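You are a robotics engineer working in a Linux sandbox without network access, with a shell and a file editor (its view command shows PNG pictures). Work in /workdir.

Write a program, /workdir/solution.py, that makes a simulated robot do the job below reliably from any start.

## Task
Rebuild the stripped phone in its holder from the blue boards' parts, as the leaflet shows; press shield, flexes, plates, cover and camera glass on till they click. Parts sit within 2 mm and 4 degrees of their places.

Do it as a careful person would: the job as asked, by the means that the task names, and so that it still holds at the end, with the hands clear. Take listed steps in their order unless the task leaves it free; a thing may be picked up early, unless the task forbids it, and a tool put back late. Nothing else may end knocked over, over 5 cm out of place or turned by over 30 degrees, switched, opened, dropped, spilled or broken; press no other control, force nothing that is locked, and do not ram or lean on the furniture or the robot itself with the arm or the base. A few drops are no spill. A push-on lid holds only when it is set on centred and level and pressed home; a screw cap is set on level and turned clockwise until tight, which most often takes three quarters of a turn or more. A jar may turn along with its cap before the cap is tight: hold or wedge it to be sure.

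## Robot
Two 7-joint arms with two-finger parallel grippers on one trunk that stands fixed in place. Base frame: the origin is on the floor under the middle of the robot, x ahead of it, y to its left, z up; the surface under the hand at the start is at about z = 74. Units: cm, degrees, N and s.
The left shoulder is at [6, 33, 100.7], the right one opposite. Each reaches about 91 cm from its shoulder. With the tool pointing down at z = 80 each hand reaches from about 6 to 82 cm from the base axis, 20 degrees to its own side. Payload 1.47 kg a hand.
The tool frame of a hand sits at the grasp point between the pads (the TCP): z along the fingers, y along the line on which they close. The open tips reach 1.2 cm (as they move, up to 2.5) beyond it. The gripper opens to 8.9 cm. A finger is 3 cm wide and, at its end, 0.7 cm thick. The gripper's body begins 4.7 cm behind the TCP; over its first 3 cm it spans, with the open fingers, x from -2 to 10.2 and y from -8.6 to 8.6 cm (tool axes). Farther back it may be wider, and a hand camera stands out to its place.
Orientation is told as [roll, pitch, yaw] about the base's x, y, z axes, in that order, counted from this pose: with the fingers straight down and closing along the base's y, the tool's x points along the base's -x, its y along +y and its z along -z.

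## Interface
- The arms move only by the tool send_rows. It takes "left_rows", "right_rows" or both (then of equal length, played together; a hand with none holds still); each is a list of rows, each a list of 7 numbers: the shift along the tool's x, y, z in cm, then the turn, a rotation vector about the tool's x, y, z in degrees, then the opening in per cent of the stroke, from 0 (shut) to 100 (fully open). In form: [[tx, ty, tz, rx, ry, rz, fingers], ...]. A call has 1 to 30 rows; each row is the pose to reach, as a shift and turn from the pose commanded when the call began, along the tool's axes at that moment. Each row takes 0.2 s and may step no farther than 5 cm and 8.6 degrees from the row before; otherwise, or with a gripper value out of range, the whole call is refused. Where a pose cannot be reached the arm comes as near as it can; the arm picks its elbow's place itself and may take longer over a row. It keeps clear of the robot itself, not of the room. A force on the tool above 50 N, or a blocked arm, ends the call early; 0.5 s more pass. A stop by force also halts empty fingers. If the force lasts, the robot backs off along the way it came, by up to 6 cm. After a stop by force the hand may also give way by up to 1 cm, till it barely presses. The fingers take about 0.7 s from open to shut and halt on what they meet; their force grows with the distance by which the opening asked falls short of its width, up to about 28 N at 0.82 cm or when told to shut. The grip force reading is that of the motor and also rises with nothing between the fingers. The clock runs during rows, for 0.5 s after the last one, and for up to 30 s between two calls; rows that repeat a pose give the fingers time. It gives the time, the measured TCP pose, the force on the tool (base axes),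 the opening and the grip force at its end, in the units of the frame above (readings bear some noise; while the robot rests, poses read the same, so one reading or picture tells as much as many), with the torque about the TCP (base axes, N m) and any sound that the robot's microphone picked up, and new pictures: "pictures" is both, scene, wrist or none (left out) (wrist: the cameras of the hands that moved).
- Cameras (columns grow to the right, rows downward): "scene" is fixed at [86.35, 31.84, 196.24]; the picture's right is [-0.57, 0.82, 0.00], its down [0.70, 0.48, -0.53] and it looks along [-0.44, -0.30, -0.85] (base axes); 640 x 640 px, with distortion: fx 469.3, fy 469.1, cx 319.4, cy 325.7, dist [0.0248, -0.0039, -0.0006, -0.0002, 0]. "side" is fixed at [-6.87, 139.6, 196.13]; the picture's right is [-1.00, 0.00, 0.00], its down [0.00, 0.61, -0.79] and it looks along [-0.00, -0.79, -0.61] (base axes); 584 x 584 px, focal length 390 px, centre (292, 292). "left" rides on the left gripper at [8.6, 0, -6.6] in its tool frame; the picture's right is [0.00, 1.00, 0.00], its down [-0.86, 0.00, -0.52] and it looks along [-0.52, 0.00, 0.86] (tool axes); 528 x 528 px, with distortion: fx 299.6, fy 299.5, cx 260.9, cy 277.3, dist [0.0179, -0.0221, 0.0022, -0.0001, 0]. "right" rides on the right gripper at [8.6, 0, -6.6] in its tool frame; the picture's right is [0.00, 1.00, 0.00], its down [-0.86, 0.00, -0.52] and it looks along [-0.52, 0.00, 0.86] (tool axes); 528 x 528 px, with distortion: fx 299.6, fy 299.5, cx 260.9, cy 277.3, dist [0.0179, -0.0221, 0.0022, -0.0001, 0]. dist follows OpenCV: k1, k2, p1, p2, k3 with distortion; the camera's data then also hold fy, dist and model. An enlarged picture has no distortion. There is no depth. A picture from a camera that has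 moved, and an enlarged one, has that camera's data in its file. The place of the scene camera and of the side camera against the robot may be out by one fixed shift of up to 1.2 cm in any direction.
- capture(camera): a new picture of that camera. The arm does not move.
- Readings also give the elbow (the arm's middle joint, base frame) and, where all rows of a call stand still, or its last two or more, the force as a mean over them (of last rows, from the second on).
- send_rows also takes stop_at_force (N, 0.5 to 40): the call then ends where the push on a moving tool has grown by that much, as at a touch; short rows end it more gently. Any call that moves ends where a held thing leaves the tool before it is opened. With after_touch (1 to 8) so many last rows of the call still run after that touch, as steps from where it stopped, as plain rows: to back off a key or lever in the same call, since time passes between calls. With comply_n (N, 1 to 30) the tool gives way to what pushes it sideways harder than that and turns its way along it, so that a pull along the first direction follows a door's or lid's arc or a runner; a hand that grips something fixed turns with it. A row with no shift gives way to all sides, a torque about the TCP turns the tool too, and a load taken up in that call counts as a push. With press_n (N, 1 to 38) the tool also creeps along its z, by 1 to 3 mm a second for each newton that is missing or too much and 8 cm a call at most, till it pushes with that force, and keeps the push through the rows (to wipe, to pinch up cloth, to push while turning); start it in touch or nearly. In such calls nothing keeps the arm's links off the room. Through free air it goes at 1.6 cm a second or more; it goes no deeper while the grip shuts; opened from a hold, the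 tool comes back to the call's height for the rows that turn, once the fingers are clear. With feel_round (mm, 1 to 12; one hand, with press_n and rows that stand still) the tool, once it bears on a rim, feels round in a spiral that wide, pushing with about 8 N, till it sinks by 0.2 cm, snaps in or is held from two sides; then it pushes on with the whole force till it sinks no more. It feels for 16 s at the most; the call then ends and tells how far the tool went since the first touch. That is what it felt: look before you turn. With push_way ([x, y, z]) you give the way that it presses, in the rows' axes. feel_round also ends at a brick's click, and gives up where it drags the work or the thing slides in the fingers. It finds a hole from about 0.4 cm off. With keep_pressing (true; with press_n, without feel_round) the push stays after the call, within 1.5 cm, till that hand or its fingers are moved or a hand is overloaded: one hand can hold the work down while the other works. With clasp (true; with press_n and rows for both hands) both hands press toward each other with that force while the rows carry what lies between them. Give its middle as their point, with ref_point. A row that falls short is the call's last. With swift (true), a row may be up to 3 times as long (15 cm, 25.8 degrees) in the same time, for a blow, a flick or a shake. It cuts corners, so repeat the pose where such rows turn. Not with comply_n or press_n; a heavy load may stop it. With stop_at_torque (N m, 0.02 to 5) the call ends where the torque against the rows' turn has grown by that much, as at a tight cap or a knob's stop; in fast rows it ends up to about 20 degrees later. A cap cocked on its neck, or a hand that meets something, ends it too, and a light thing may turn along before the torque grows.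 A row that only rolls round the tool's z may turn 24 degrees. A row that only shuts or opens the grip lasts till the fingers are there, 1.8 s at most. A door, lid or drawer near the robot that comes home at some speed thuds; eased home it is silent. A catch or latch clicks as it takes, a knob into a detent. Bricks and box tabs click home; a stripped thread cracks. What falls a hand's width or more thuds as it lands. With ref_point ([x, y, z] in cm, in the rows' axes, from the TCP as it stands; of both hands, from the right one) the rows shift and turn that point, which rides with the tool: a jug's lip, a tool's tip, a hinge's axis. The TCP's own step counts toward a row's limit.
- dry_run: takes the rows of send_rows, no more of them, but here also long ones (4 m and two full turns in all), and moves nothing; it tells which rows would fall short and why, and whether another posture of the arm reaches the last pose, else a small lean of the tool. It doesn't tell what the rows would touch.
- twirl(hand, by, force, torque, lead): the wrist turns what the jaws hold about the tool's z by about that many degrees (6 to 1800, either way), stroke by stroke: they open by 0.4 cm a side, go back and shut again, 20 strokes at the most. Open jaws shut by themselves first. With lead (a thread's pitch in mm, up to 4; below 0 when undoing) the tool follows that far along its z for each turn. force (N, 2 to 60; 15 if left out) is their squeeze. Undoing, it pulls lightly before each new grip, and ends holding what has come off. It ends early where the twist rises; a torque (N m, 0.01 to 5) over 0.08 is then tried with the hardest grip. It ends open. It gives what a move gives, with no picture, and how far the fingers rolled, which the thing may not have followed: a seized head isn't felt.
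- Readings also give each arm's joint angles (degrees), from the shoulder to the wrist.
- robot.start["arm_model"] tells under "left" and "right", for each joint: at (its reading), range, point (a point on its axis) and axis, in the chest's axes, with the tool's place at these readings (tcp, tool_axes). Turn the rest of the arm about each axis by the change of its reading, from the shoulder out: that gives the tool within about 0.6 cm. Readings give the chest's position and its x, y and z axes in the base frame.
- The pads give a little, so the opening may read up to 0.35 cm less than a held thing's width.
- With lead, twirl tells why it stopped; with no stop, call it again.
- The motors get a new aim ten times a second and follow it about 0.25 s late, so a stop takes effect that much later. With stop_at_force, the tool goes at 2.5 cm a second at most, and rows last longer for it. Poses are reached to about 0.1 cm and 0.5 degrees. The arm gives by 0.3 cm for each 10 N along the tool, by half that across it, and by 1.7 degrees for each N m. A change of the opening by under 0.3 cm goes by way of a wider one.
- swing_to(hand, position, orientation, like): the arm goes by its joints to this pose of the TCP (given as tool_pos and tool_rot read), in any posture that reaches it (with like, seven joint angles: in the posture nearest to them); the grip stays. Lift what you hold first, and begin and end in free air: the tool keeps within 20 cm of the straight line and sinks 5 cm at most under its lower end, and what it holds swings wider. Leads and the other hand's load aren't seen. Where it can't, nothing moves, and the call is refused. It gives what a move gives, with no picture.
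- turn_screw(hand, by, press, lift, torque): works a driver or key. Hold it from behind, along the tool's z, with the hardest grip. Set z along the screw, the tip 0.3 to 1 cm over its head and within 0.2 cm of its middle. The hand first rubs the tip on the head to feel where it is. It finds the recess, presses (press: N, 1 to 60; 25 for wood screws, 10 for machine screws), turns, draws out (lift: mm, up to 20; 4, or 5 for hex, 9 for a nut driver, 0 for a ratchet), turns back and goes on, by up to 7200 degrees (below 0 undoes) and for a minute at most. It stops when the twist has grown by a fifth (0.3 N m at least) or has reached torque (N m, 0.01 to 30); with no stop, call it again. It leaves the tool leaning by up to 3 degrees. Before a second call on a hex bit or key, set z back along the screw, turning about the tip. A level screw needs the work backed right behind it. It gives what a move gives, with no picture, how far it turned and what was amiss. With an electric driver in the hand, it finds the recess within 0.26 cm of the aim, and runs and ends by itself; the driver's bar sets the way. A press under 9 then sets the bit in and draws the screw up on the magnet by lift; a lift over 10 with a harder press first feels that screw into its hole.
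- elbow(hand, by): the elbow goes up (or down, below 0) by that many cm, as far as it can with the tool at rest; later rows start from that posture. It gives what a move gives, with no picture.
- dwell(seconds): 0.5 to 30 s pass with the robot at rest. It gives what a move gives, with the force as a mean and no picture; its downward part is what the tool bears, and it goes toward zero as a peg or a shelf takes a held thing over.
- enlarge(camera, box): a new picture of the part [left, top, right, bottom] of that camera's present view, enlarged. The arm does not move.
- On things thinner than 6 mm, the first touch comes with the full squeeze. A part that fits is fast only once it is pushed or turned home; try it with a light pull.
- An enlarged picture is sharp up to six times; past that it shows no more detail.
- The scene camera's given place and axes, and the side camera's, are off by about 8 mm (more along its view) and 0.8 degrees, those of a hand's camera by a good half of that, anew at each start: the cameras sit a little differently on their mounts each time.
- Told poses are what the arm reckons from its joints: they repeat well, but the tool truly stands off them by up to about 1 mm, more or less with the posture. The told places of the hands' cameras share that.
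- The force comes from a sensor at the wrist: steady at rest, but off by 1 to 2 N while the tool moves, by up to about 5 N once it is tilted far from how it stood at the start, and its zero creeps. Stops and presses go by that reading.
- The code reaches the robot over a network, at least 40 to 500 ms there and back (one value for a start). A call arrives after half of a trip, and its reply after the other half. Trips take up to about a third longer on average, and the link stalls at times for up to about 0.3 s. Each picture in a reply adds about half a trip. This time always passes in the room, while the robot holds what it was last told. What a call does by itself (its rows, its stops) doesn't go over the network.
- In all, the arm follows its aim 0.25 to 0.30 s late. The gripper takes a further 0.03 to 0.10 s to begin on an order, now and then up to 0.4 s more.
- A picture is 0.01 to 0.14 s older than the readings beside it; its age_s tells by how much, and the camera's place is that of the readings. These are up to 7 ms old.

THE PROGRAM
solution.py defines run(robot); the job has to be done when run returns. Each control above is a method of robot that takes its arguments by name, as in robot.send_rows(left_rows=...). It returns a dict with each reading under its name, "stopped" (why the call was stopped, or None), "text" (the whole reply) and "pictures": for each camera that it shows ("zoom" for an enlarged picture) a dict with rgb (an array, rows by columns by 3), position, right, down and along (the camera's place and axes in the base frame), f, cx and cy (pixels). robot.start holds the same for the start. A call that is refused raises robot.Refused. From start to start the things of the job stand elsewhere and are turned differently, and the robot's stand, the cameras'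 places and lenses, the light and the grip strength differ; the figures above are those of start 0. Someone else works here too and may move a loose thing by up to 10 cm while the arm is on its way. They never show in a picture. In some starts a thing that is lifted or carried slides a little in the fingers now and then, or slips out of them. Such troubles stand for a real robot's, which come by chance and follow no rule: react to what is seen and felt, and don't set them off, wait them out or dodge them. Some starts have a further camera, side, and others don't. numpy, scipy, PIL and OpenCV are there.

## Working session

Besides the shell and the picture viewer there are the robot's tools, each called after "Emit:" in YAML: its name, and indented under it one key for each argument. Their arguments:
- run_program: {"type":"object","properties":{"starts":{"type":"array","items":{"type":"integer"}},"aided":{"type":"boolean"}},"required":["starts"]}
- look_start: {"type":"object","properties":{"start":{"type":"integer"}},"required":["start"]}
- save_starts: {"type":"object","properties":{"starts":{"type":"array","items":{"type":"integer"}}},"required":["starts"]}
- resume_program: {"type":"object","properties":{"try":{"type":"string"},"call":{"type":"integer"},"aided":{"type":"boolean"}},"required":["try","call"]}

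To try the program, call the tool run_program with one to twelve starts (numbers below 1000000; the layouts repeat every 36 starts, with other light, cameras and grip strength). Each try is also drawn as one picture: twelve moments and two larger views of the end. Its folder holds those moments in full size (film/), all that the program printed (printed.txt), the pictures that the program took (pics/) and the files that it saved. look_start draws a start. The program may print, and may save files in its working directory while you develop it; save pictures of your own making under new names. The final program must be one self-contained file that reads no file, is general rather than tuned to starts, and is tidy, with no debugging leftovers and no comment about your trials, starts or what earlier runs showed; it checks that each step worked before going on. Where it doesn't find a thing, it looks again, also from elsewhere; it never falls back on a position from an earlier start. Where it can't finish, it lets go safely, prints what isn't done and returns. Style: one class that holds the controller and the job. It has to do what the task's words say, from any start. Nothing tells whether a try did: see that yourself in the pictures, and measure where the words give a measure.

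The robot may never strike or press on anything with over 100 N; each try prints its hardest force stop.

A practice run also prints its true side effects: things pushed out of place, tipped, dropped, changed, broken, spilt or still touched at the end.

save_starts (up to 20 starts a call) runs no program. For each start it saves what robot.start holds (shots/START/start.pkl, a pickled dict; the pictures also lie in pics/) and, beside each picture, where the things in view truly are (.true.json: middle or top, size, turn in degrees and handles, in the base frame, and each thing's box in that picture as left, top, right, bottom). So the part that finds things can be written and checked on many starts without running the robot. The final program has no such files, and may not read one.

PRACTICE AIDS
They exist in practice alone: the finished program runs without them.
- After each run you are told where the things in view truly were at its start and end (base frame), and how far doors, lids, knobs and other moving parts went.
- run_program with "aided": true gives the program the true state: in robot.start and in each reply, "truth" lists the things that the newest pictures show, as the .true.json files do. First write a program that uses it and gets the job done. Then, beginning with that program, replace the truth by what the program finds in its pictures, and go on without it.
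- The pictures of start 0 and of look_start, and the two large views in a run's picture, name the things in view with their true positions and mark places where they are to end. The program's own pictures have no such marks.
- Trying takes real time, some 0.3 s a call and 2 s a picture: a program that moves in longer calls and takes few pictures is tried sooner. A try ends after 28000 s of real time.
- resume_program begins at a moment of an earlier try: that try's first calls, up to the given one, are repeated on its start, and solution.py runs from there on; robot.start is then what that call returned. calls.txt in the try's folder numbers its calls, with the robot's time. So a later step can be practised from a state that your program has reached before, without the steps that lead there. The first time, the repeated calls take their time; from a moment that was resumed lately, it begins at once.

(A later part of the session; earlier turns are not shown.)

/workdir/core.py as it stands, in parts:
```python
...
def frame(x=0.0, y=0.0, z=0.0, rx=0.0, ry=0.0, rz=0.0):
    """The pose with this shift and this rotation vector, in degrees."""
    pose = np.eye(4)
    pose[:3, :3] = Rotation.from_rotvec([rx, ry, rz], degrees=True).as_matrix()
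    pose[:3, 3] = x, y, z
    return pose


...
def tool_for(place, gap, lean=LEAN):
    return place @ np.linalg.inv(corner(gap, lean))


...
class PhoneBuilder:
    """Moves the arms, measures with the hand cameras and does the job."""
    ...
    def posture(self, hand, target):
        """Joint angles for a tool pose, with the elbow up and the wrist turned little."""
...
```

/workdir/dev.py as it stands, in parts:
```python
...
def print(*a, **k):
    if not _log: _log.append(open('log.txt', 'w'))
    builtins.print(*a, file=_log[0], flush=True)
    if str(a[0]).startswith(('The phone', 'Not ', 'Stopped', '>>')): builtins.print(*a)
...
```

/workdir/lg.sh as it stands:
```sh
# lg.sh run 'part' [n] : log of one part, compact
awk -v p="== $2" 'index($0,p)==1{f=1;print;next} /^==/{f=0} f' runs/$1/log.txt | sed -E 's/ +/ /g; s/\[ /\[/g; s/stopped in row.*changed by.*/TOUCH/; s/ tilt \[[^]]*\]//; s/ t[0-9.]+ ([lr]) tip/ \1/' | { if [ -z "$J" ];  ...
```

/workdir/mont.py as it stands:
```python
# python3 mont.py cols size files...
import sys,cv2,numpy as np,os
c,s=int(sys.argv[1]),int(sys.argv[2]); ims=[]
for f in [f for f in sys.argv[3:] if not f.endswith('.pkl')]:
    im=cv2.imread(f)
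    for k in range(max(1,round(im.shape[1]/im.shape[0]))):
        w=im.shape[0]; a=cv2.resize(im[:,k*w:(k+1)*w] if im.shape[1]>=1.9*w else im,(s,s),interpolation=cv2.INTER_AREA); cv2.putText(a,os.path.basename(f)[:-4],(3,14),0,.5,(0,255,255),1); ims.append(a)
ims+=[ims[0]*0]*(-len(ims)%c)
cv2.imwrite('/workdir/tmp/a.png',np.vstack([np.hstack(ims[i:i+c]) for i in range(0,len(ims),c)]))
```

```bash
cd /workdir && cat > tmp/ik3.py <<'EOF'
exec(open('/workdir/tmp/ik1.py').read().split("if __name__")[0])
b=PhoneBuilder(Record(start=S))
ls=least_squares
def g(*a,**k):
    r=ls(*a,**k); print('    ',r.x.round(),round(r.cost,2)); return r
least_squares=g
for z in (76.9,84.3): print(np.round(b.posture('right',tool_for(frame(75.2,-8.75,z,rz=-65.8),.32))))
EOF
python3 tmp/ik3.py; python3 mont.py 4 400 $(ls runs/024_start60/*coin_motor.jpg | sed -n '1,2p') $(grep -B40 -m1 -A14 SEEK runs/024_start60/log.txt | grep -A14 SEEK | grep -o "f[0-9]*_coin_motor" | sed -n '1p;6p' | sed 's/.*/runs\/024_start60\/&.jpg/') runs/024_start60/$(grep -B1 -m1 SEEK runs/024_start60/log.txt | grep -o "f[0-9]*_coin_motor").jpg runs/024_start37/$(grep -B1 -m1 SEEK runs/024_start37/log.txt | grep -o "f[0-9]*_coin_motor").jpg; for d in runs/023_* runs/024_*; do ./lg.sh ${d#runs/} 'coin motor' | grep -B1 -m1 GRIP | grep -oE "gap [0-9.]+ [0-9.]+N|\[.*\]$" | grep -v "^\[[5-7][0-9]" | tr '\n' ' '; done
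```

```text
     [ 40.  50. -20.  88. 101.   9. -88.] 1.03
     [  0. 129. -32. -54.  23.  55.   2.] 3.37
     [ 26.  54. -24.  81. -87. -23.  92.] 0.99
     [ 26.  54. -24.  81. -87. -23.  92.] 0.99
[ 26.  54. -24.  81. -87. -23.  92.]
     [ 40.  41. -19.  94.  78.   9. -69.] 0.66
     [ 40.  41. -19.  94.  78.   9. -69.] 0.66
     [ 40.  41. -19.  94.  78.   9. -69.] 0.66
     [  30.   52.  -31.   70. -113.  -30.  124.] 1.22
[ 40.  41. -19.  94.  78.   9. -69.]
gap 0.99 16.0N [0.019 0.008 0.082] gap 1.0 12.0N [-0.016 0.039 0.092] gap 1.0 18.0N [-0.007 -0.049 0.078] gap 1.01 16.7N [-0.018 -0.004 0.035] gap 1.0 17.0N [-0.011 0.006 0.017] gap 1.01 17.3N [-0.049 -0.004 0.088] gap 1.0 13.9N [-0.001 0.013 0.044] gap 1.0 16.3N [-0.003 0.021 0.07 ] gap 1.01 15.9N [-0.061 0.033 0.019] gap 1.01 16.5N [0.013 -0.027 0.06 ] gap 0.99 12.7N [-0.024 0.051 0.086] gap 1.0 16.3N [0.02 -0.004 0.048] gap 1.01 12.8N [0.011 -0.03 0.069] gap 1.0 14.0N [0.006 0.031 0.042] gap 1.01 16.8N [0.004 -0.019 0.053] gap 0.72 0.1N gap 1.0 11.6N [0.001 -0.021 0.043] gap 1.01 17.1N [-0.024 -0.009 0.059] 
```

View /workdir/tmp/a.png

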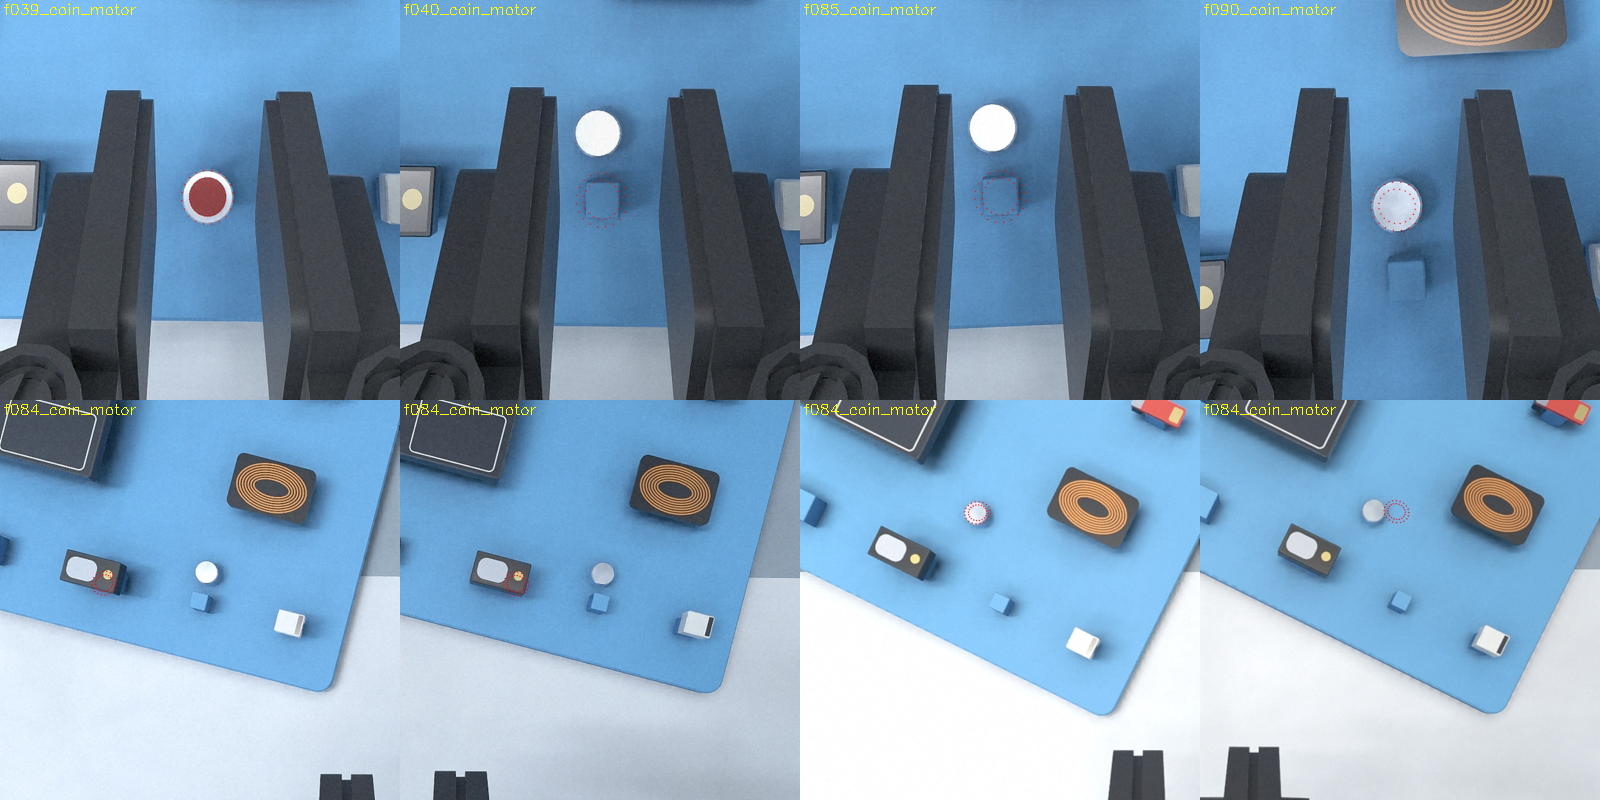

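```bash
cd /workdir && wc -l core.py && sed -n 1,330p core.py
```

```text
933 core.py
"""Rebuilds a stripped phone in its holder from the parts on the two blue boards.

Each hand leans 45 degrees outward and grips with the low corner of its pads, which
puts its camera right above the part. Parts, phone and fingers are measured by fitting
their outlines to enlarged pictures; heights are taken by touch.

Poses are 4 x 4 matrices in cm. A thing's own axes: u along the phone toward its dock,
v across it toward the cameras' side, w up.
"""
from types import SimpleNamespace as Record

import cv2
import numpy as np
from scipy.ndimage import gaussian_filter1d, maximum_filter, maximum_filter1d
from scipy.optimize import least_squares
from scipy.spatial.transform import Rotation

SIDE = {"left": 1, "right": -1}
STROKE = 8.88
LEAN = 45
SWIVEL = {"left": 20, "right": -25}  # third joint: turns both elbows to the left, away from the wall
TABLE = 74.0
BOARD_THICKNESS = 0.5
PEDESTAL = 0.8
FLOOR_HEIGHT = 1.65

# The parts, by the leaflet's steps.
# home: place on the board. seat: what the part rests on, and where.
# shapes: each (u, v, length, breadth, corner radius, bottom, top); the first is the body.
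# rings: half axes of printed ellipses, for a part whose body looks like its seat.
# grip: (u, v, w) of the pads' corner. width: what lies between the pads.
# twist: how far it may turn between the pads, where that is more than its length suggests.
# clear: least height of that corner above the seat. spots: where the part is pressed.
# ends: where a fingertip slides it, if not at its spots. eager: it clicks at the lightest touch.
# under: a loose part that it covers for good.
PARTS = {
    "main board": dict(
        hand="left", home=(-3.0, -4.0), seat=("phone", -3.85, -0.8, 0), pocket=True,
        shapes=[(0, 0, 2.7, 3.6, 0.06, 0, 0.15), (-0.5, 0, 1.2, 1.6, 0.04, 0.15, 0.3),
                (0.95, 1.1, 0.64, 1.04, 0.15, 0.15, 0.3), (0.95, -1.1, 0.64, 1.04, 0.15, 0.15, 0.3)],
        grip=(0, 0.45, -0.08), width=2.68, clear=0.2, spots=[(-0.5, 0, 0.3)]),
    "dock board": dict(
        hand="right", home=(-6.6, -11.5), seat=("phone", 5.25, 0, 0), pocket=True,
        shapes=[(0, 0, 2.3, 1.6, 0.06, 0, 0.14), (-0.76, 0.3, 0.64, 1.04, 0.15, 0.14, 0.28),
                (0.77, 0, 0.74, 0.86, 0.15, 0.14, 0.45)],
        grip=(0, 0, -0.07), width=2.28, clear=0.25, spots=[(0.77, 0, 0.45)]),
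    "front camera": dict(
        hand="left", home=(0.0, -11.5), seat=("phone", -5.95, -2.05, 0), pocket=True,
        shapes=[(0, 0, 0.9, 0.9, 0.06, 0, 0.5), (0, 0, 0.7, 0.7, 0, 0.5, 0.5)],
        grip=(0, 0, 0.22), width=0.9, clear=0.25, spots=[(0, 0, 0.5)]),
    "ear speaker": dict(
        hand="left", home=(-4.2, -11.5), seat=("phone", -5.95, -0.2, 0), pocket=True,
        shapes=[(0, 0, 0.9, 1.5, 0.06, 0, 0.45), (0, 0, 0.7, 1.3, 0, 0.45, 0.45)],
        grip=(0, 0.3, 0.2), width=0.9, clear=0.25, spots=[(0, 0, 0.45)]),
    "wide camera": dict(
        hand="left", home=(4.2, -7.6), seat=("phone", -4.25, 1.95, 0), pocket=True,
        shapes=[(0, 0, 1.1, 1.1, 0.06, 0, 0.6), (0, 0, 0.8, 0.8, 0.4, 0.6, 0.75)],
        grip=(0, 0, 0.24), width=1.1, clear=0.18, spots=[(0, 0, 0.75)]),
    "main camera": dict(
        hand="left", home=(4.2, -11.5), seat=("phone", -5.75, 1.95, 0), pocket=True,
        shapes=[(0, 0, 1.3, 1.3, 0.06, 0, 0.6), (0, 0, 1.0, 1.0, 0.5, 0.6, 0.75)],
        grip=(0, -0.48, 0.33), width=1.3, twist=5, clear=0.66, spots=[(0, 0, 0.75)]),
    "coin motor": dict(
        hand="right", home=(3.2, -11.5), seat=("phone", 4.61, 2.05, 0), pocket=True,
        shapes=[(0, 0, 1.0, 1.0, 0.5, 0, 0.4), (0, 0, 0.71, 0.71, 0.355, 0.4, 0.4)],
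        grip=(0, 0, 0.06), width=1.0, clear=0.18, spots=[(0, 0, 0.4)]),
    "headphone jack": dict(
        hand="right", home=(7.2, -11.5), seat=("phone", 5.87, 1.95, 0), pocket=True,
        shapes=[(0, 0, 1.1, 0.9, 0.06, 0, 0.5), (0.395, 0, 0.19, 0.8, 0, 0.5, 0.5)],
        grip=(0, 0, 0.26), width=1.1, clear=0.45, spots=[(0, 0, 0.5)]),
    "speaker box": dict(
        hand="right", home=(-1.2, -11.5), seat=("phone", 5.25, -2.0, 0), pocket=True,
        shapes=[(0, 0, 2.3, 1.3, 0.06, 0, 0.5), (0, 0, 2.1, 1.1, 0, 0.5, 0.5),
                (-0.36, 0, 1.22, 0.87, 0.33, 0.5, 0.5), (0.735, 0, 0.38, 0.38, 0.19, 0.5, 0.5)],
        grip=(0, 0, 0.22), width=2.28, clear=0.25, spots=[(0, 0, 0.5)]),
    "battery": dict(
        hand="right", home=(-5.2, -5.4), seat=("phone", 0.8, -0.35, 0), pocket=True,
        shapes=[(0, 0, 6.0, 4.6, 0.1, 0, 0.45), (-2.72, 0, 0.54, 4.56, 0, 0.45, 0.45),
                (0.85, -0.93, 3.56, 2.4, 0.2, 0.45, 0.45), (0.85, -0.93, 3.44, 2.28, 0.16, 0.45, 0.45)],
        grip=(0, -0.2, 0.15), width=6.0, clear=0.18, spots=[(0, 0, 0.45)], ends=[(-2, 0, 0.45), (2, 0, 0.45)]),
    "chip shield": dict(
        hand="left", home=(3.0, -3.2), seat=("main board", -0.5, 0, 0.3),
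        shapes=[(0, 0, 1.46, 1.86, 0.1, -0.15, 0.12)],
        grip=(0, 0.17, -0.08), width=1.47, clear=0.18, spots=[(0, 0, 0.12)], clicks=True, eager=True),
    "charging coil": dict(
        hand="right", home=(5.0, -6.1), seat=("phone", 1.65, -1.35, 0.45),
        shapes=[(0, 0, 3.4, 2.3, 0.3, 0, 0.1)], rings=[(1.505, 1.015), (0.73, 0.332)],
        grip=(0, 0, -0.12), width=3.39, clear=0.06, spots=[(0, 0, 0.1)]),
    "battery flex": dict(
        hand="right", home=(5.6, -1.1), seat=("main board", 1.82, -1.1, 0.45),
        shapes=[(0, 0, 2.2, 0.85, 0.1, 0, 0.1), (0.8, 0, 0.42, 0.62, 0.1, 0.1, 0.1),
                (-0.87, 0, 0.45, 0.85, 0.05, 0.1, 0.1)],
        grip=(0, 0, -0.12), width=2.2, clear=0.05, spots=[(-0.87, 0, 0.1)], clicks=True, eager=True),
    "long flex": dict(
        hand="right", home=(-4.0, 0.3), seat=("phone", 0.8, 0.3, 0.45),
        shapes=[(0, 0, 7.85, 0.85, 0.1, 0, 0.1), (-3.69, 0, 0.46, 0.85, 0.05, 0.1, 0.1),
                (3.69, 0, 0.46, 0.85, 0.05, 0.1, 0.1)],
        grip=(0, 0, -0.15), width=7.84, clear=0.05, spots=[(-3.7, 0, 0.1), (3.7, 0, 0.1)], clicks=True),
    "dock plate": dict(
        hand="left", home=(3.6, 4.0), seat=("phone", 5.3, 0, 0.62),
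        shapes=[(0, 0, 2.4, 5.3, 0.25, 0, 0.16), (0.7, 1.14, 0.32, 0.32, 0.16, 0.16, 0.16),
                (0.7, -1.07, 0.32, 0.32, 0.16, 0.16, 0.16), (-0.36, 2.03, 0.98, 0.165, 0, 0.16, 0.16),
                (-0.36, -2.03, 0.98, 0.165, 0, 0.16, 0.16)],
        grip=(0, 0, -0.08), width=2.4, clear=0.05, spots=[(0.3, 0, 0.16)], clicks=True),
    "board plate": dict(
        hand="left", home=(-2.2, 3.0), seat=("phone", -4.45, -0.65, 0.62),
        shapes=[(0, 0, 4.1, 3.9, 0.25, 0, 0.16), (-1.5, 1.62, 0.32, 0.32, 0.16, 0.16, 0.16),
                (-1.5, -0.53, 0.32, 0.32, 0.16, 0.16, 0.16), (0.38, 1.4, 2.38, 0.11, 0, 0.16, 0.16),
                (0.38, -1.41, 2.38, 0.11, 0, 0.16, 0.16)],
        grip=(0, 0, -0.08), width=4.08, clear=0.05, spots=[(-1.0, 0.4, 0.16)], clicks=True),
    "back cover": dict(
        hand="right", home=(0.0, 8.5), seat=("phone", 0, 0, 0),
        shapes=[(0, 0, 13.6, 6.0, 0.6, 0, 0.93), (-4.98, 1.92, 2.96, 1.47, 0.2, 0.93, 0.93)],
        grip=(-6.63, 1.92, 0.5), width=0.32, clear=0.78, spots=[(0, 0, 0.93)],
        ends=[(-4.5, -0.5, 0.93), (4.5, 0, 0.93)], clicks=True, under="charging coil"),
    "camera glass": dict(
        hand="left", home=(0.0, 10.55), seat=("back cover", -5.0, 1.95, 0.8),
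        shapes=[(0, 0, 3.25, 1.73, 0.28, 0.13, 0.34), (-0.73, 0, 1.1, 1.1, 0.55, 0.34, 0.34),
                (0.72, 0, 0.92, 0.92, 0.46, 0.34, 0.34)],
        grip=(0, 0, 0.08), width=3.3, clear=0.24, spots=[(0, 0, 0.34)], clicks=True, eager=True),
}
BOARDS = {"left": (0, 0, 12.8, 27.8, 0.6, 0, 0), "right": (0, 0, 18.8, 27.8, 0.6, 0, 0)}
HOLDER = (0, 0, 16.5, 8.3, 0.6, -0.28, -0.28)
BEZEL = (0, 0, 14.47, 6.88, 1.0, -0.28, 0)
RIM = (0, 0, 13.11, 5.49, 0.6, 0, 0.22)
RIB_HEIGHT = 0.15
POCKET_PLAY = 0.06
BEVEL = 0.025
DRAG = 0.007  # how far opening fingers draw a part back, for each cm of its width


def frame(x=0.0, y=0.0, z=0.0, rx=0.0, ry=0.0, rz=0.0):
    """The pose with this shift and this rotation vector, in degrees."""
    pose = np.eye(4)
    pose[:3, :3] = Rotation.from_rotvec([rx, ry, rz], degrees=True).as_matrix()
    pose[:3, 3] = x, y, z
    return pose


def between(start, end):
    """The shift and rotation vector that lead from start to end, in start's axes."""
    step = np.linalg.inv(start) @ end
    return np.r_[step[:3, 3], Rotation.from_matrix(step[:3, :3]).as_rotvec(degrees=True)]


def apply(pose, points):
    return np.asarray(points, float) @ pose[:3, :3].T + pose[:3, 3]


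def yaw_of(pose):
    return np.degrees(np.arctan2(pose[1, 0], pose[0, 0]))


def tilt_of(pose):
    return np.degrees(np.arccos(min(pose[2, 2], 1)))


def apart(one, other):
    """The distance between two poses over the table."""
    return np.linalg.norm(one[:2, 3] - other[:2, 3])


def level(pose, height=None):
    """The same place and heading without tilt, at another height if one is given."""
    return frame(*pose[:2, 3], pose[2, 3] if height is None else height, rz=yaw_of(pose))


def finger_length(gap):
    """How far the tips reach beyond the TCP; the fingers swing on an arc."""
    return np.sqrt(30.25 - (gap / 2 - 0.894) ** 2) - 2.99


def corner(gap, lean=LEAN):
    """The level frame midway between the pads' low corners, in the tool's frame."""
    c, s = np.cos(np.radians(lean)), np.sin(np.radians(lean))
    return np.array([[0, c, s, -1.5], [1, 0, 0, 0], [0, s, -c, finger_length(gap)], [0, 0, 0, 1]])


def tool_for(place, gap, lean=LEAN):
    return place @ np.linalg.inv(corner(gap, lean))


def outline(shapes, inward=False, walls=False, sign=0, spacing=0.15):
    """Edge points as rows: place, normal, tangent, depth of the wall below, sign of contrast."""
    rows = []
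    for u, v, length, breadth, radius, bottom, top in shapes:
        half = np.array([length, breadth]) / 2 - radius
        marks = []
        for angle in np.arange(4) * np.pi / 2:
            normal = np.round([np.cos(angle), np.sin(angle)])
            along = np.array([-normal[1], normal[0]])
            run = abs(along) @ half - 0.04
            if run > 0:
                for t in np.linspace(-run, run, max(int(2 * run / spacing), 8)):
                    marks.append((normal * (half + radius) + t * along, normal))
            if radius > 0.155:
                for turn in angle + np.radians([9, 27, 45, 63, 81]):
                    ray = np.array([np.cos(turn), np.sin(turn)])
                    marks.append(((normal + along) * half + radius * ray, ray))
        for point, normal in marks:
            normal = -normal if inward else normal
            rows.append([u + point[0], v + point[1], top, *normal, 0, -normal[1], normal[0], 0,
                         (top - bottom) * walls, sign])
    return np.array(rows)


def ring_outline(rings, height):
    rows = []
    for a, b in rings:
        for turn in np.linspace(0, 2 * np.pi, 60, endpoint=False):
            c, s = np.cos(turn), np.sin(turn)
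            x, y = np.array([b * c, a * s]) / np.hypot(b * c, a * s)
            rows.append([a * c, b * s, height, x, y, 0, -y, x, 0, 0, 0])
    return np.array(rows)


def finger_outline(gap):
    """The fingers' edges that the hand camera sees against the table, in the tool's frame."""
    length, rows = finger_length(gap), []
    c, s = np.cos(np.radians(38.5)), np.sin(np.radians(38.5))
    for side in (-1, 1):
        face, inward = side * (gap / 2 + 0.013), (0, -side, 0)
        rows += [(x, face, length - 0.089, *inward, 1, 0, 0) for x in np.linspace(-1.1, 1.1, 16)]
        rows += [(-1.49, face, length - z, *inward, 0, 0, 1) for z in np.linspace(0.5, 3.0, 16)]
        rows += [(1.142 + 0.4 * c, face + side * y, length - 0.348 + 0.4 * s, c, 0, s, 0, 1, 0)
                 for y in np.linspace(0.2, 0.45, 8)]
        rows += [(1.542, face + side * 0.667, length - z, 0, side, 0, 0, 0, 1) for z in np.linspace(0.5, 1.3, 6)]
    return np.c_[rows, np.zeros(len(rows)), np.ones(len(rows))]


def moved(pose, edges):
    out = edges.copy()
    out[:, 0:3] = apply(pose, edges[:, 0:3])
    out[:, 3:6] = edges[:, 3:6] @ pose[:3, :3].T
    out[:, 6:9] = edges[:, 6:9] @ pose[:3, :3].T
    return out


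def block(pose, shape, margin=0.0):
    """A shape as a box that hides what lies behind it: its middle's pose and half sizes."""
    u, v, length, breadth, _, bottom, top = shape
    return pose @ frame(u, v, (bottom + top) / 2), np.array([length / 2 + margin, breadth / 2 + margin, (top - bottom) / 2])


def hidden(points, eye, blocks):
    """Which points cannot be seen from the eye."""
    out = np.zeros(points.shape[:-1], bool)
    for pose, half in blocks:
        inverse = np.linalg.inv(pose)
        start = apply(inverse, points)
        way = apply(inverse, eye) - start + 1e-9
        a, b = (-half - start) / way, (half - start) / way
        out |= np.minimum(a, b).max(-1).clip(0) < np.maximum(a, b).min(-1).clip(None, 1)
    return out


def project(shot, points):
    local = apply(np.linalg.inv(shot.camera), points)
    x, y = (local[..., :2] / local[..., 2:].clip(0.1)).clip(-1.5, 1.5).T
    k1, k2, p1, p2, k3 = shot.dist
    r = x * x + y * y
    gain = 1 + r * (k1 + r * (k2 + r * k3))
    warped = np.array([x * gain + 2 * p1 * x * y + p2 * (r + 2 * x * x), y * gain + p1 * (r + 2 * y * y) + 2 * p2 * x * y])
    return warped.T * shot.focal + shot.centre


def in_view(shot, pixels, margin=4):
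    return ((pixels > margin) & (pixels < np.array(shot.image.shape[1::-1]) - 1 - margin)).all(-1)


def sample(image, pixels):
    pixels = pixels.astype(np.float32)
    return cv2.remap(image, pixels[..., 0], pixels[..., 1], cv2.INTER_LINEAR, borderMode=cv2.BORDER_REPLICATE)


def sight(shot, edges, pose, blocks):
    """Where a model's visible edges fall in a picture, and how they move with its pose."""
    eye = shot.camera[:3, 3]
    points, normals = edges[:, 0:3].copy(), edges[:, 3:6]
    facing = ((apply(np.linalg.inv(pose), eye) - points) * normals).sum(1) > 0
    points[:, 2] -= facing * edges[:, 9]
    seen = in_view(shot, project(shot, apply(pose, points)))
    seen &= ~hidden(apply(pose, points + 0.04 * normals + [0, 0, 0.01]), eye, [*shot.blocks, *blocks])
    points, edges = points[seen], edges[seen]
    pixels = project(shot, apply(pose, points))
    along = project(shot, apply(pose, points + 0.01 * edges[:, 6:9])) - pixels
    along /= np.linalg.norm(along, axis=1, keepdims=True)
    across = along[:, ::-1] * [-1, 1]
    across *= np.sign(((project(shot, apply(pose, points + 0.01 * edges[:, 3:6])) - pixels) * across).sum(1))[:, None]
    slopes = np.stack([((project(shot, apply(pose @ frame(*step), points)) - pixels) * across).sum(1) / 1e-3
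                       for step in 1e-3 * np.eye(6)], 1)
    return Record(shot=shot, pixels=pixels, along=along, across=across, slopes=slopes, sign=edges[:, 10], index=np.flatnonzero(seen))


def contrast(view, reach):
    """Edge strength at every half pixel along each edge point's normal, reach pixels to either side."""
    offsets = np.arange(-2 * reach - 8, 2 * reach + 9) / 2
    line = view.pixels[:, None] + offsets[:, None] * view.across[:, None]
    profile = sum(sample(view.shot.image, line + k * view.along[:, None]) for k in (-3, -1.5, 0, 1.5, 3)) / 5
    slope = 2 * gaussian_filter1d(profile, 2, axis=1, order=1)[:, 8:-8]
    signed = (view.sign[:, None] * slope.sum(2) / 1.7).clip(0)
    return np.where(view.sign[:, None] == 0, np.linalg.norm(slope, axis=2), signed)


def fit(shots, edges, guess, reach, spread, blocks=()):
    """Fits an edge model's pose to pictures; returns it with the share of edges that were found.

    reach: how far to search in up to three of the six freedoms. spread: how far each may be off.
    """
    pose, reach, spread = guess, np.array(reach, float), np.array(spread, float)
    axes, free = np.flatnonzero(reach), np.flatnonzero(spread)

    def views():
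        return [view for view in (sight(shot, edges, pose, blocks) for shot in shots) if len(view.pixels) > 5]

    for _ in range(2 if len(axes) else 0):
        seen = views()
        if not seen:
            return guess, 0.0
        slopes = np.vstack([view.slopes[:, axes] for view in seen])
        travel = abs(slopes).max(0) * reach[axes]
        counts = np.ceil(travel / 0.8).clip(1, 12).astype(int)
        steps = reach[axes] / counts
        grid = np.stack(np.meshgrid(*[np.arange(-n, n + 1) * s for n, s in zip(counts, steps)])).reshape(len(axes), -1)
        span = int(travel.sum()) + 2
        strength = np.vstack([contrast(view, span) for view in seen])
        strength = maximum_filter1d(strength / (strength + 0.03), 2 * int((travel / counts).max()) + 1, axis=1)
        cells = np.rint(2 * (slopes @ grid + span)).astype(int)
        change = np.zeros(6)
        change[axes] = grid[:, np.take_along_axis(strength, cells, 1).sum(0).argmax()]
```

```bash
cd /workdir && sed -n 330,640p core.py
```

```text
        change[axes] = grid[:, np.take_along_axis(strength, cells, 1).sum(0).argmax()]
        pose = pose @ frame(*change)
        reach[axes] = np.minimum(3 * steps, reach[axes])

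    offsets = np.arange(-24, 25) / 2
    for band in (3, 2.5, 2, 2):
        seen = views()
        if not seen:
            return guess, 0.0
        slopes = np.vstack([view.slopes for view in seen])
        grain = np.clip(BEVEL * abs(slopes[:, :2]).max(), 1, 3)
        slopes, span = slopes[:, free], band * grain
        strength = np.vstack([contrast(view, 12) for view in seen])
        peaks = (strength >= np.roll(strength, 1, 1)) & (strength > np.roll(strength, -1, 1)) & (abs(offsets) <= span)
        best = (peaks * strength * np.exp(-(offsets / span) ** 2)).argmax(1).clip(1, 47)
        before, peak, after = (strength[np.arange(len(best)), best + k] for k in (-1, 0, 1))
        gaps = offsets[best] + 0.25 * (before - after) / (before - 2 * peak + after - 1e-9)
        found = (abs(gaps) <= span + 0.5) & (peak > max(0.008, 3 * np.percentile(strength, 30)))
        gaps = np.where(found, gaps, 0)
        drift = between(guess, pose)[free]
        step = np.zeros(len(free))
        for _ in range(6):
            weights = found * peak / (peak + 0.03) / (1 + ((gaps - slopes @ step) / grain) ** 2)
            weights *= 150 * len(seen) / len(gaps) / grain ** 2
            step = np.linalg.solve(slopes.T * weights @ slopes + np.diag(spread[free] ** -2),
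                                   slopes.T * weights @ gaps - drift / spread[free] ** 2)
        change = np.zeros(6)
        change[free] = step
        pose = pose @ frame(*change)
    return pose, float(np.mean(found & (abs(gaps - slopes @ step) < 1.3 * grain)))


def search(shots, edges, middle, span, yaws, scale):
    """Level poses within span of middle at which an edge model matches best, as (score, pose)."""
    radius = int(np.linalg.norm(edges[:, :2], axis=1).max() * scale) + 4
    ticks = np.arange(-span * scale - radius, span * scale + radius) / scale
    ground = np.dstack(np.meshgrid(ticks, ticks, [0.0])) + middle
    field, count = np.zeros(ground.shape[:2], complex), np.zeros(ground.shape[:2])
    for shot in shots:
        pixels = project(shot, ground)
        seen = in_view(shot, pixels) & ~hidden(ground, shot.camera[:3, 3], shot.blocks)
        blur = 0.5 * shot.focal[0] / (shot.camera[2, 3] - middle[2]) / scale
        image = sample(cv2.GaussianBlur(shot.image, (0, 0), blur), pixels)
        twice = ((cv2.Sobel(image, -1, 1, 0) + 1j * cv2.Sobel(image, -1, 0, 1)) ** 2).sum(2) / 64
        size = np.sqrt(abs(twice)) + 1e-9
        field += seen * twice / (size * (size + 0.02))
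        count += seen
    field = (field / count.clip(1)).astype(np.complex64)
    inner, scores = np.s_[radius:-radius, radius:-radius], []
    for yaw in yaws:
        turned = moved(frame(rz=yaw), edges)
        cells = np.rint(turned[:, :2] * scale).astype(int) + radius
        kernel = np.zeros((2 * radius + 1,) * 2, np.complex64)
        np.add.at(kernel, (cells[:, 1], cells[:, 0]), (turned[:, 3] + 1j * turned[:, 4]) ** 2 / len(edges))
        scores.append(sum(cv2.filter2D(f(field).copy(), -1, f(kernel).copy(), borderType=cv2.BORDER_CONSTANT)
                          for f in (np.real, np.imag))[inner])
    score, turn = np.max(scores, 0), np.argmax(scores, 0)
    cells = np.argwhere(score == maximum_filter(score, scale + 1))
    cells = sorted(map(tuple, cells), key=lambda cell: -score[cell])[:30]
    return [(float(score[cell]), frame(*ground[inner][cell], rz=yaws[turn[cell]])) for cell in cells]


class PhoneBuilder:
    """Moves the arms, measures with the hand cameras and does the job."""

    def __init__(self, robot):
        self.robot = robot
        self.reading = robot.start
        usual = dict(pocket=False, clicks=False, eager=False, rings=None, ends=None, under=None, twist=0, pose=None)
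        self.parts = {name: Record(name=name, **{**usual, **entry}) for name, entry in PARTS.items()}
        for part in self.parts.values():
            part.size, part.top = max(part.shapes[0][2:4]), part.shapes[0][6]
            part.edges = ring_outline(part.rings, part.top) if part.rings else outline(part.shapes)
        self.aim = {hand: self.tool(hand) for hand in SIDE}
        self.opening = dict.fromkeys(SIDE, STROKE)
        self.mount = {hand: np.linalg.inv(self.tool(hand)) @ self.camera_of(robot.start["pictures"][hand]) for hand in SIDE}
        self.phone = {}
        self.floor = {}
        self.board = {}
        self.fitted = {"phone": np.eye(4)}
        self.active = None
        self.clicked = False

    # Arms

    def tool(self, hand):
        pose = frame(*self.reading[hand + "_tool_pos"])
        turn = Rotation.from_euler("xyz", self.reading[hand + "_tool_rot"], degrees=True)
        pose[:3, :3] = turn.as_matrix() @ np.diag([-1, 1, -1])
        return pose

    def gap(self, hand):
        return self.reading[hand + "_finger_gap"]

    def tip(self, hand):
        return self.tool(hand) @ corner(self.gap(hand))

    def load(self, hand):
        return self.reading[hand + "_ft_force"][2]

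    def note(self, reply):
        self.reading = reply
        self.clicked |= "snap" in str(reply.get("heard"))

    def move(self, hand, *legs, **options):
        """Runs legs of (tool pose, opening in cm, cm a row); tells whether the last pose was reached."""
        path, here = [], self.aim[hand]
        for target, opening, pace in legs:
            way = between(here, target)
            count = int(max(1, np.ceil(np.linalg.norm(way[:3]) / pace - 1e-6), np.ceil(np.linalg.norm(way[3:]) / 8)))
            path += [(here @ frame(*(way * k / count)), opening) for k in range(1, count + 1)]
            here = target
        for first in range(0, len(path), 30):
            chunk = path[first:first + 30]
            rows = [[*between(self.aim[hand], pose).tolist(), float(np.clip(100 * opening / STROKE, 0, 100))]
                    for pose, opening in chunk]
            self.note(self.robot.send_rows(**{hand + "_rows": rows}, **options))
            self.aim[hand], self.opening[hand] = chunk[-1]
            if self.reading["stopped"] or "out of reach" in self.reading["text"]:
                self.aim[hand] = self.tool(hand)
                return False
        return True

    def posture(self, hand, target):
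        """Joint angles for a tool pose, with the elbow up and the wrist turned little."""
        model = self.robot.start["arm_model"][hand]
        chest, tool = frame(*self.reading["chest position"]), frame(*model["tcp"])
        chest[:3, :3], tool[:3, :3] = np.transpose(self.reading["chest axes"]), np.transpose(model["tool_axes"])

        def error(angles):
            pose = chest
            for point, axis, turn in zip(np.array(model["point"]), np.array(model["axis"]), angles - model["at"]):
                pose = pose @ frame(*point, *(axis * turn)) @ frame(*-point)
            wishes = np.array([0.02 * angles[1], 0.04 * (angles[2] - SWIVEL[hand]), 0.01 * angles[4]])
            return np.r_[between(pose @ tool, target), wishes]

        answers = [least_squares(error, [20, 30, SWIVEL[hand], 110, twist, bend, -twist], max_nfev=60)
                   for twist in (60, -60) for bend in (30, -30)]
        return min(answers, key=lambda answer: answer.cost).x.tolist()

    def swing(self, hand, target, like):
        """Goes to a tool pose by the joints; tells whether the robot could."""
        turn = Rotation.from_matrix(target[:3, :3] @ np.diag([-1, 1, -1])).as_euler("xyz", degrees=True)
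        try:
            self.note(self.robot.swing_to(hand=hand, position=target[:3, 3].tolist(), orientation=turn.tolist(), like=list(like)))
        except self.robot.Refused:
            return False
        self.aim[hand] = self.tool(hand) if self.reading["stopped"] else target
        return not self.reading["stopped"]

    def lift(self, hand, height, opening=None, pace=0.6):
        self.move(hand, (frame(z=height) @ self.aim[hand], self.opening[hand] if opening is None else opening, pace))

    def travel(self, hand, target, opening, pace=4.9):
        """Goes over to a tool pose by way of the greater height; the last swing sheds what the rows have strayed."""
        here = self.aim[hand]
        rise = target[2, 3] - here[2, 3]
        legs = [(target, opening, pace)]
        if rise > 0.2:
            legs = [(frame(z=rise) @ here, self.opening[hand], 2), *legs]
        elif rise < -0.5:
            legs = [(frame(z=-rise) @ target, opening, pace), (target, opening, min(pace, -rise / 2))]
        if not self.move(hand, *legs):
            return False
        self.swing(hand, target, self.reading[hand + "_joint angles"])
        return True

    def cross(self, hand, target):
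        """Goes high over a tool pose by the joints, which sets the elbow afresh."""
        if self.tip(hand)[2, 3] < TABLE + 10:
            self.lift(hand, TABLE + 11 - self.tip(hand)[2, 3], pace=3)
        return self.swing(hand, frame(z=max(TABLE + 13 - target[2, 3], 0)) @ target, self.posture(hand, target))

    def reach(self, hand, target, opening):
        """Goes to a tool pose: straight if it is near and the rows get there, else from above."""
        if np.linalg.norm(between(self.aim[hand], target)[:3]) < 10 and self.travel(hand, target, opening):
            return True
        self.cross(hand, target)
        return self.travel(hand, target, opening)

    def touch(self, hand, expected, leeway):
        """Lowers the fingers gently on a surface about expected high; returns its height or None."""
        opening, tip = self.opening[hand], self.aim[hand] @ corner(self.gap(hand))
        near, beyond = (tool_for(level(tip, expected + d), self.gap(hand)) for d in (leeway, -leeway))
        if self.move(hand, (near, opening, 0.5), (beyond, opening, 0.1), stop_at_force=2):
            return None
        return self.tip(hand)[2, 3]

    def push(self, hand):
        """Presses straight down from a touch, harder while nothing has clicked, then lifts off."""
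        for force in (6, 14):
            here = self.aim[hand]
            self.move(hand, *[(here, self.opening[hand], 1)] * 7, press_n=force, push_way=(-here[2, :3]).tolist(), comply_n=2)
            self.aim[hand] = self.tool(hand)
            if self.clicked:
                break
        self.lift(hand, 1.4)
        self.aim[hand] = self.tool(hand)

    def park(self, hand):
        rest = tool_for(frame(54, 30 * SIDE[hand], TABLE + 16, rz=-90), self.opening[hand], 31)
        if not self.cross(hand, rest):
            self.travel(hand, rest, self.opening[hand])

    def let_go(self, hand):
        """Lowers what the fingers may hold until it touches, and opens them."""
        if self.gap(hand) > 0.2 and self.reading[hand + "_gripper_force"] > 2.5:
            down = frame(z=TABLE + 0.2 - self.tip(hand)[2, 3]) @ self.aim[hand]
            self.move(hand, (down, self.opening[hand], 0.5), stop_at_force=2)
            self.lift(hand, 0, opening=self.gap(hand) + 0.5)

    def use(self, hand):
        """Takes the other hand out of the way."""
        if self.active not in (None, hand):
            self.park(self.active)
        self.active = hand

    # Cameras

    @staticmethod
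    def camera_of(picture):
        pose = frame(*picture["position"])
        pose[:3, :3] = Rotation.from_matrix(np.stack([picture[k] for k in ("right", "down", "along")], 1)).as_matrix()
        return pose

    def shot(self, hand, picture):
        tool, gap = self.tool(hand), self.gap(hand)
        length = finger_length(gap)
        blocks = [(tool @ frame(0, side * (gap / 2 + y), length - z), np.array(half)) for side in (-1, 1)
                  for y, z, half in ((0.34, 2.95, (1.58, 0.39, 3.0)), (0.9, 3.5, (0.95, 0.5, 3.0)), (0.9, 6.5, (1.9, 1.9, 2.3)))]
        return Record(image=np.sqrt(picture["rgb"].astype(np.float32) / 255), tool=tool, blocks=blocks,
                      camera=tool @ self.mount[hand], dist=picture.get("dist", np.zeros(5)),
                      focal=np.array([picture["f"], picture.get("fy", picture["f"])]),
                      centre=np.array([picture["cx"], picture["cy"]]))

    def capture(self, hand):
        return self.shot(hand, self.robot.capture(camera=hand)["pictures"][hand])

    def look(self, hand, point, size):
        """An enlarged picture that shows a square of this size around a point."""
        lens = self.robot.start["pictures"][hand]
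        x, y, z = apply(np.linalg.inv(self.tool(hand) @ self.mount[hand]), point)
        width = lens["rgb"].shape[0]
        side = int(np.clip(max(size, 8) * lens["f"] / z, width / 6, width))
        left, top = (int(np.clip(c + lens["f"] * t / z - side / 2, 0, width - side)) for c, t in ((lens["cx"], x), (lens["cy"], y)))
        reply = self.robot.enlarge(camera=hand, box=[left, top, left + side, top + side])
        return self.shot(hand, reply["pictures"]["zoom"])

    def calibrate(self, hand):
        """Finds how the camera sits on its mount from the fingers' outline."""
        shot = self.look(hand, apply(self.tool(hand), [0, 0, 1.2]), self.gap(hand) + 4)
        shot.blocks = []
        edges = moved(np.linalg.inv(self.mount[hand]), finger_outline(self.gap(hand)))
        pose, quality = fit([shot], edges, shot.camera, (1, 1, 1, 0, 0, 0), (0.5, 0.5, 0.5, 0.1, 0.1, 0.4))
        self.mount[hand] = self.mount[hand] @ np.linalg.inv(pose) @ shot.camera
        return quality > 0.6

    def board_outline(self, hand):
        edges = [outline([BOARDS[hand]], spacing=0.4)]
        edges += [moved(frame(*part.home, PEDESTAL), outline(part.shapes[:1], spacing=0.4))
                  for part in self.parts.values() if part.hand == hand]
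        return np.vstack(edges)

    def phone_outline(self):
        """The edges of the phone as far as it is built, and the boxes that hide some of them."""
        pockets = [(*part.seat[1:3], part.shapes[0][2] + POCKET_PLAY, part.shapes[0][3] + POCKET_PLAY, 0.1, 0, RIB_HEIGHT)
                   for part in self.parts.values() if part.pocket and part.name not in self.fitted]
        edges = np.vstack([outline([BEZEL], walls=True, sign=1), outline([HOLDER], spacing=0.4)]
                          + [outline([pocket], inward=True, walls=True, sign=1) for pocket in pockets])
        length, breadth = RIM[2:4]
        walls = [(s * (length / 2 + 0.1), 0, 0.2, breadth, 0, 0, RIM[6]) for s in (-1, 1)]
        walls += [(0, s * (breadth / 2 + 0.1), length, 0.2, 0, 0, RIM[6]) for s in (-1, 1)]
        boxes = [block(np.eye(4), wall) for wall in walls]
        boxes += [block(pose, self.parts[name].shapes[0], 0.04) for name, pose in self.fitted.items() if name != "phone"]
        return edges, boxes

    def measure_phone(self, hand, blocks=(), reach=0.15, spread=(0.1, 0.1, 0.05, 0.1, 0.1, 0.2)):
        edges, boxes = self.phone_outline()
        guess = self.phone[hand]
        boxes = [(guess @ pose, half) for pose, half in boxes]
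        shot = self.look(hand, guess[:3, 3], 17)
        pose, quality = fit([shot], edges, guess, (reach, reach, 0, 0, 0, 4 * reach), spread, [*boxes, *blocks])
        return pose if quality > 0.45 else guess

    # The job

    def survey(self, hand):
        """Calibrates a hand's camera and finds its board and the phone, from another place if need be."""
        yaws = np.arange(-136, -43, 2)
        for x, y, height in ((60, 18, 21), (64, 14, 27), (56, 24, 27), (64, 22, 16)):
            if not self.cross(hand, tool_for(frame(x, y * SIDE[hand], TABLE + height, rz=-90), 5, 31)):
                continue
            self.move(hand, (self.aim[hand], 6, 1))
            if not self.calibrate(hand):
                continue
            shot = self.capture(hand)
            for found, edges, middle, span, lies, scale in (
                    (self.board, self.board_outline(hand), (68, 18 * SIDE[hand], TABLE + PEDESTAL), 36, BOARD_THICKNESS, 4),
                    (self.phone, self.phone_outline()[0], (72, 5, TABLE + FLOOR_HEIGHT), 25, FLOOR_HEIGHT, 6)):
                _, pose = search([shot], edges, middle, span, yaws, scale)[0]
                pose, quality = fit([shot], edges, level(pose, TABLE + lies), (0.5, 0.5, 0, 0, 0, 2), (1, 1, 0, 0, 0, 3))
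                if quality > 0.65:
                    found[hand] = pose
            if hand in self.board and hand in self.phone:
                return
        raise RuntimeError(f"the {hand} hand's camera does not find its board and the phone")

    def sound(self, hand, place):
        """The height at which the fingertips meet a surface that is seen at this place."""
        for _ in range(3):
            self.reach(hand, tool_for(level(place) @ frame(z=1.6), 1), 1)
```

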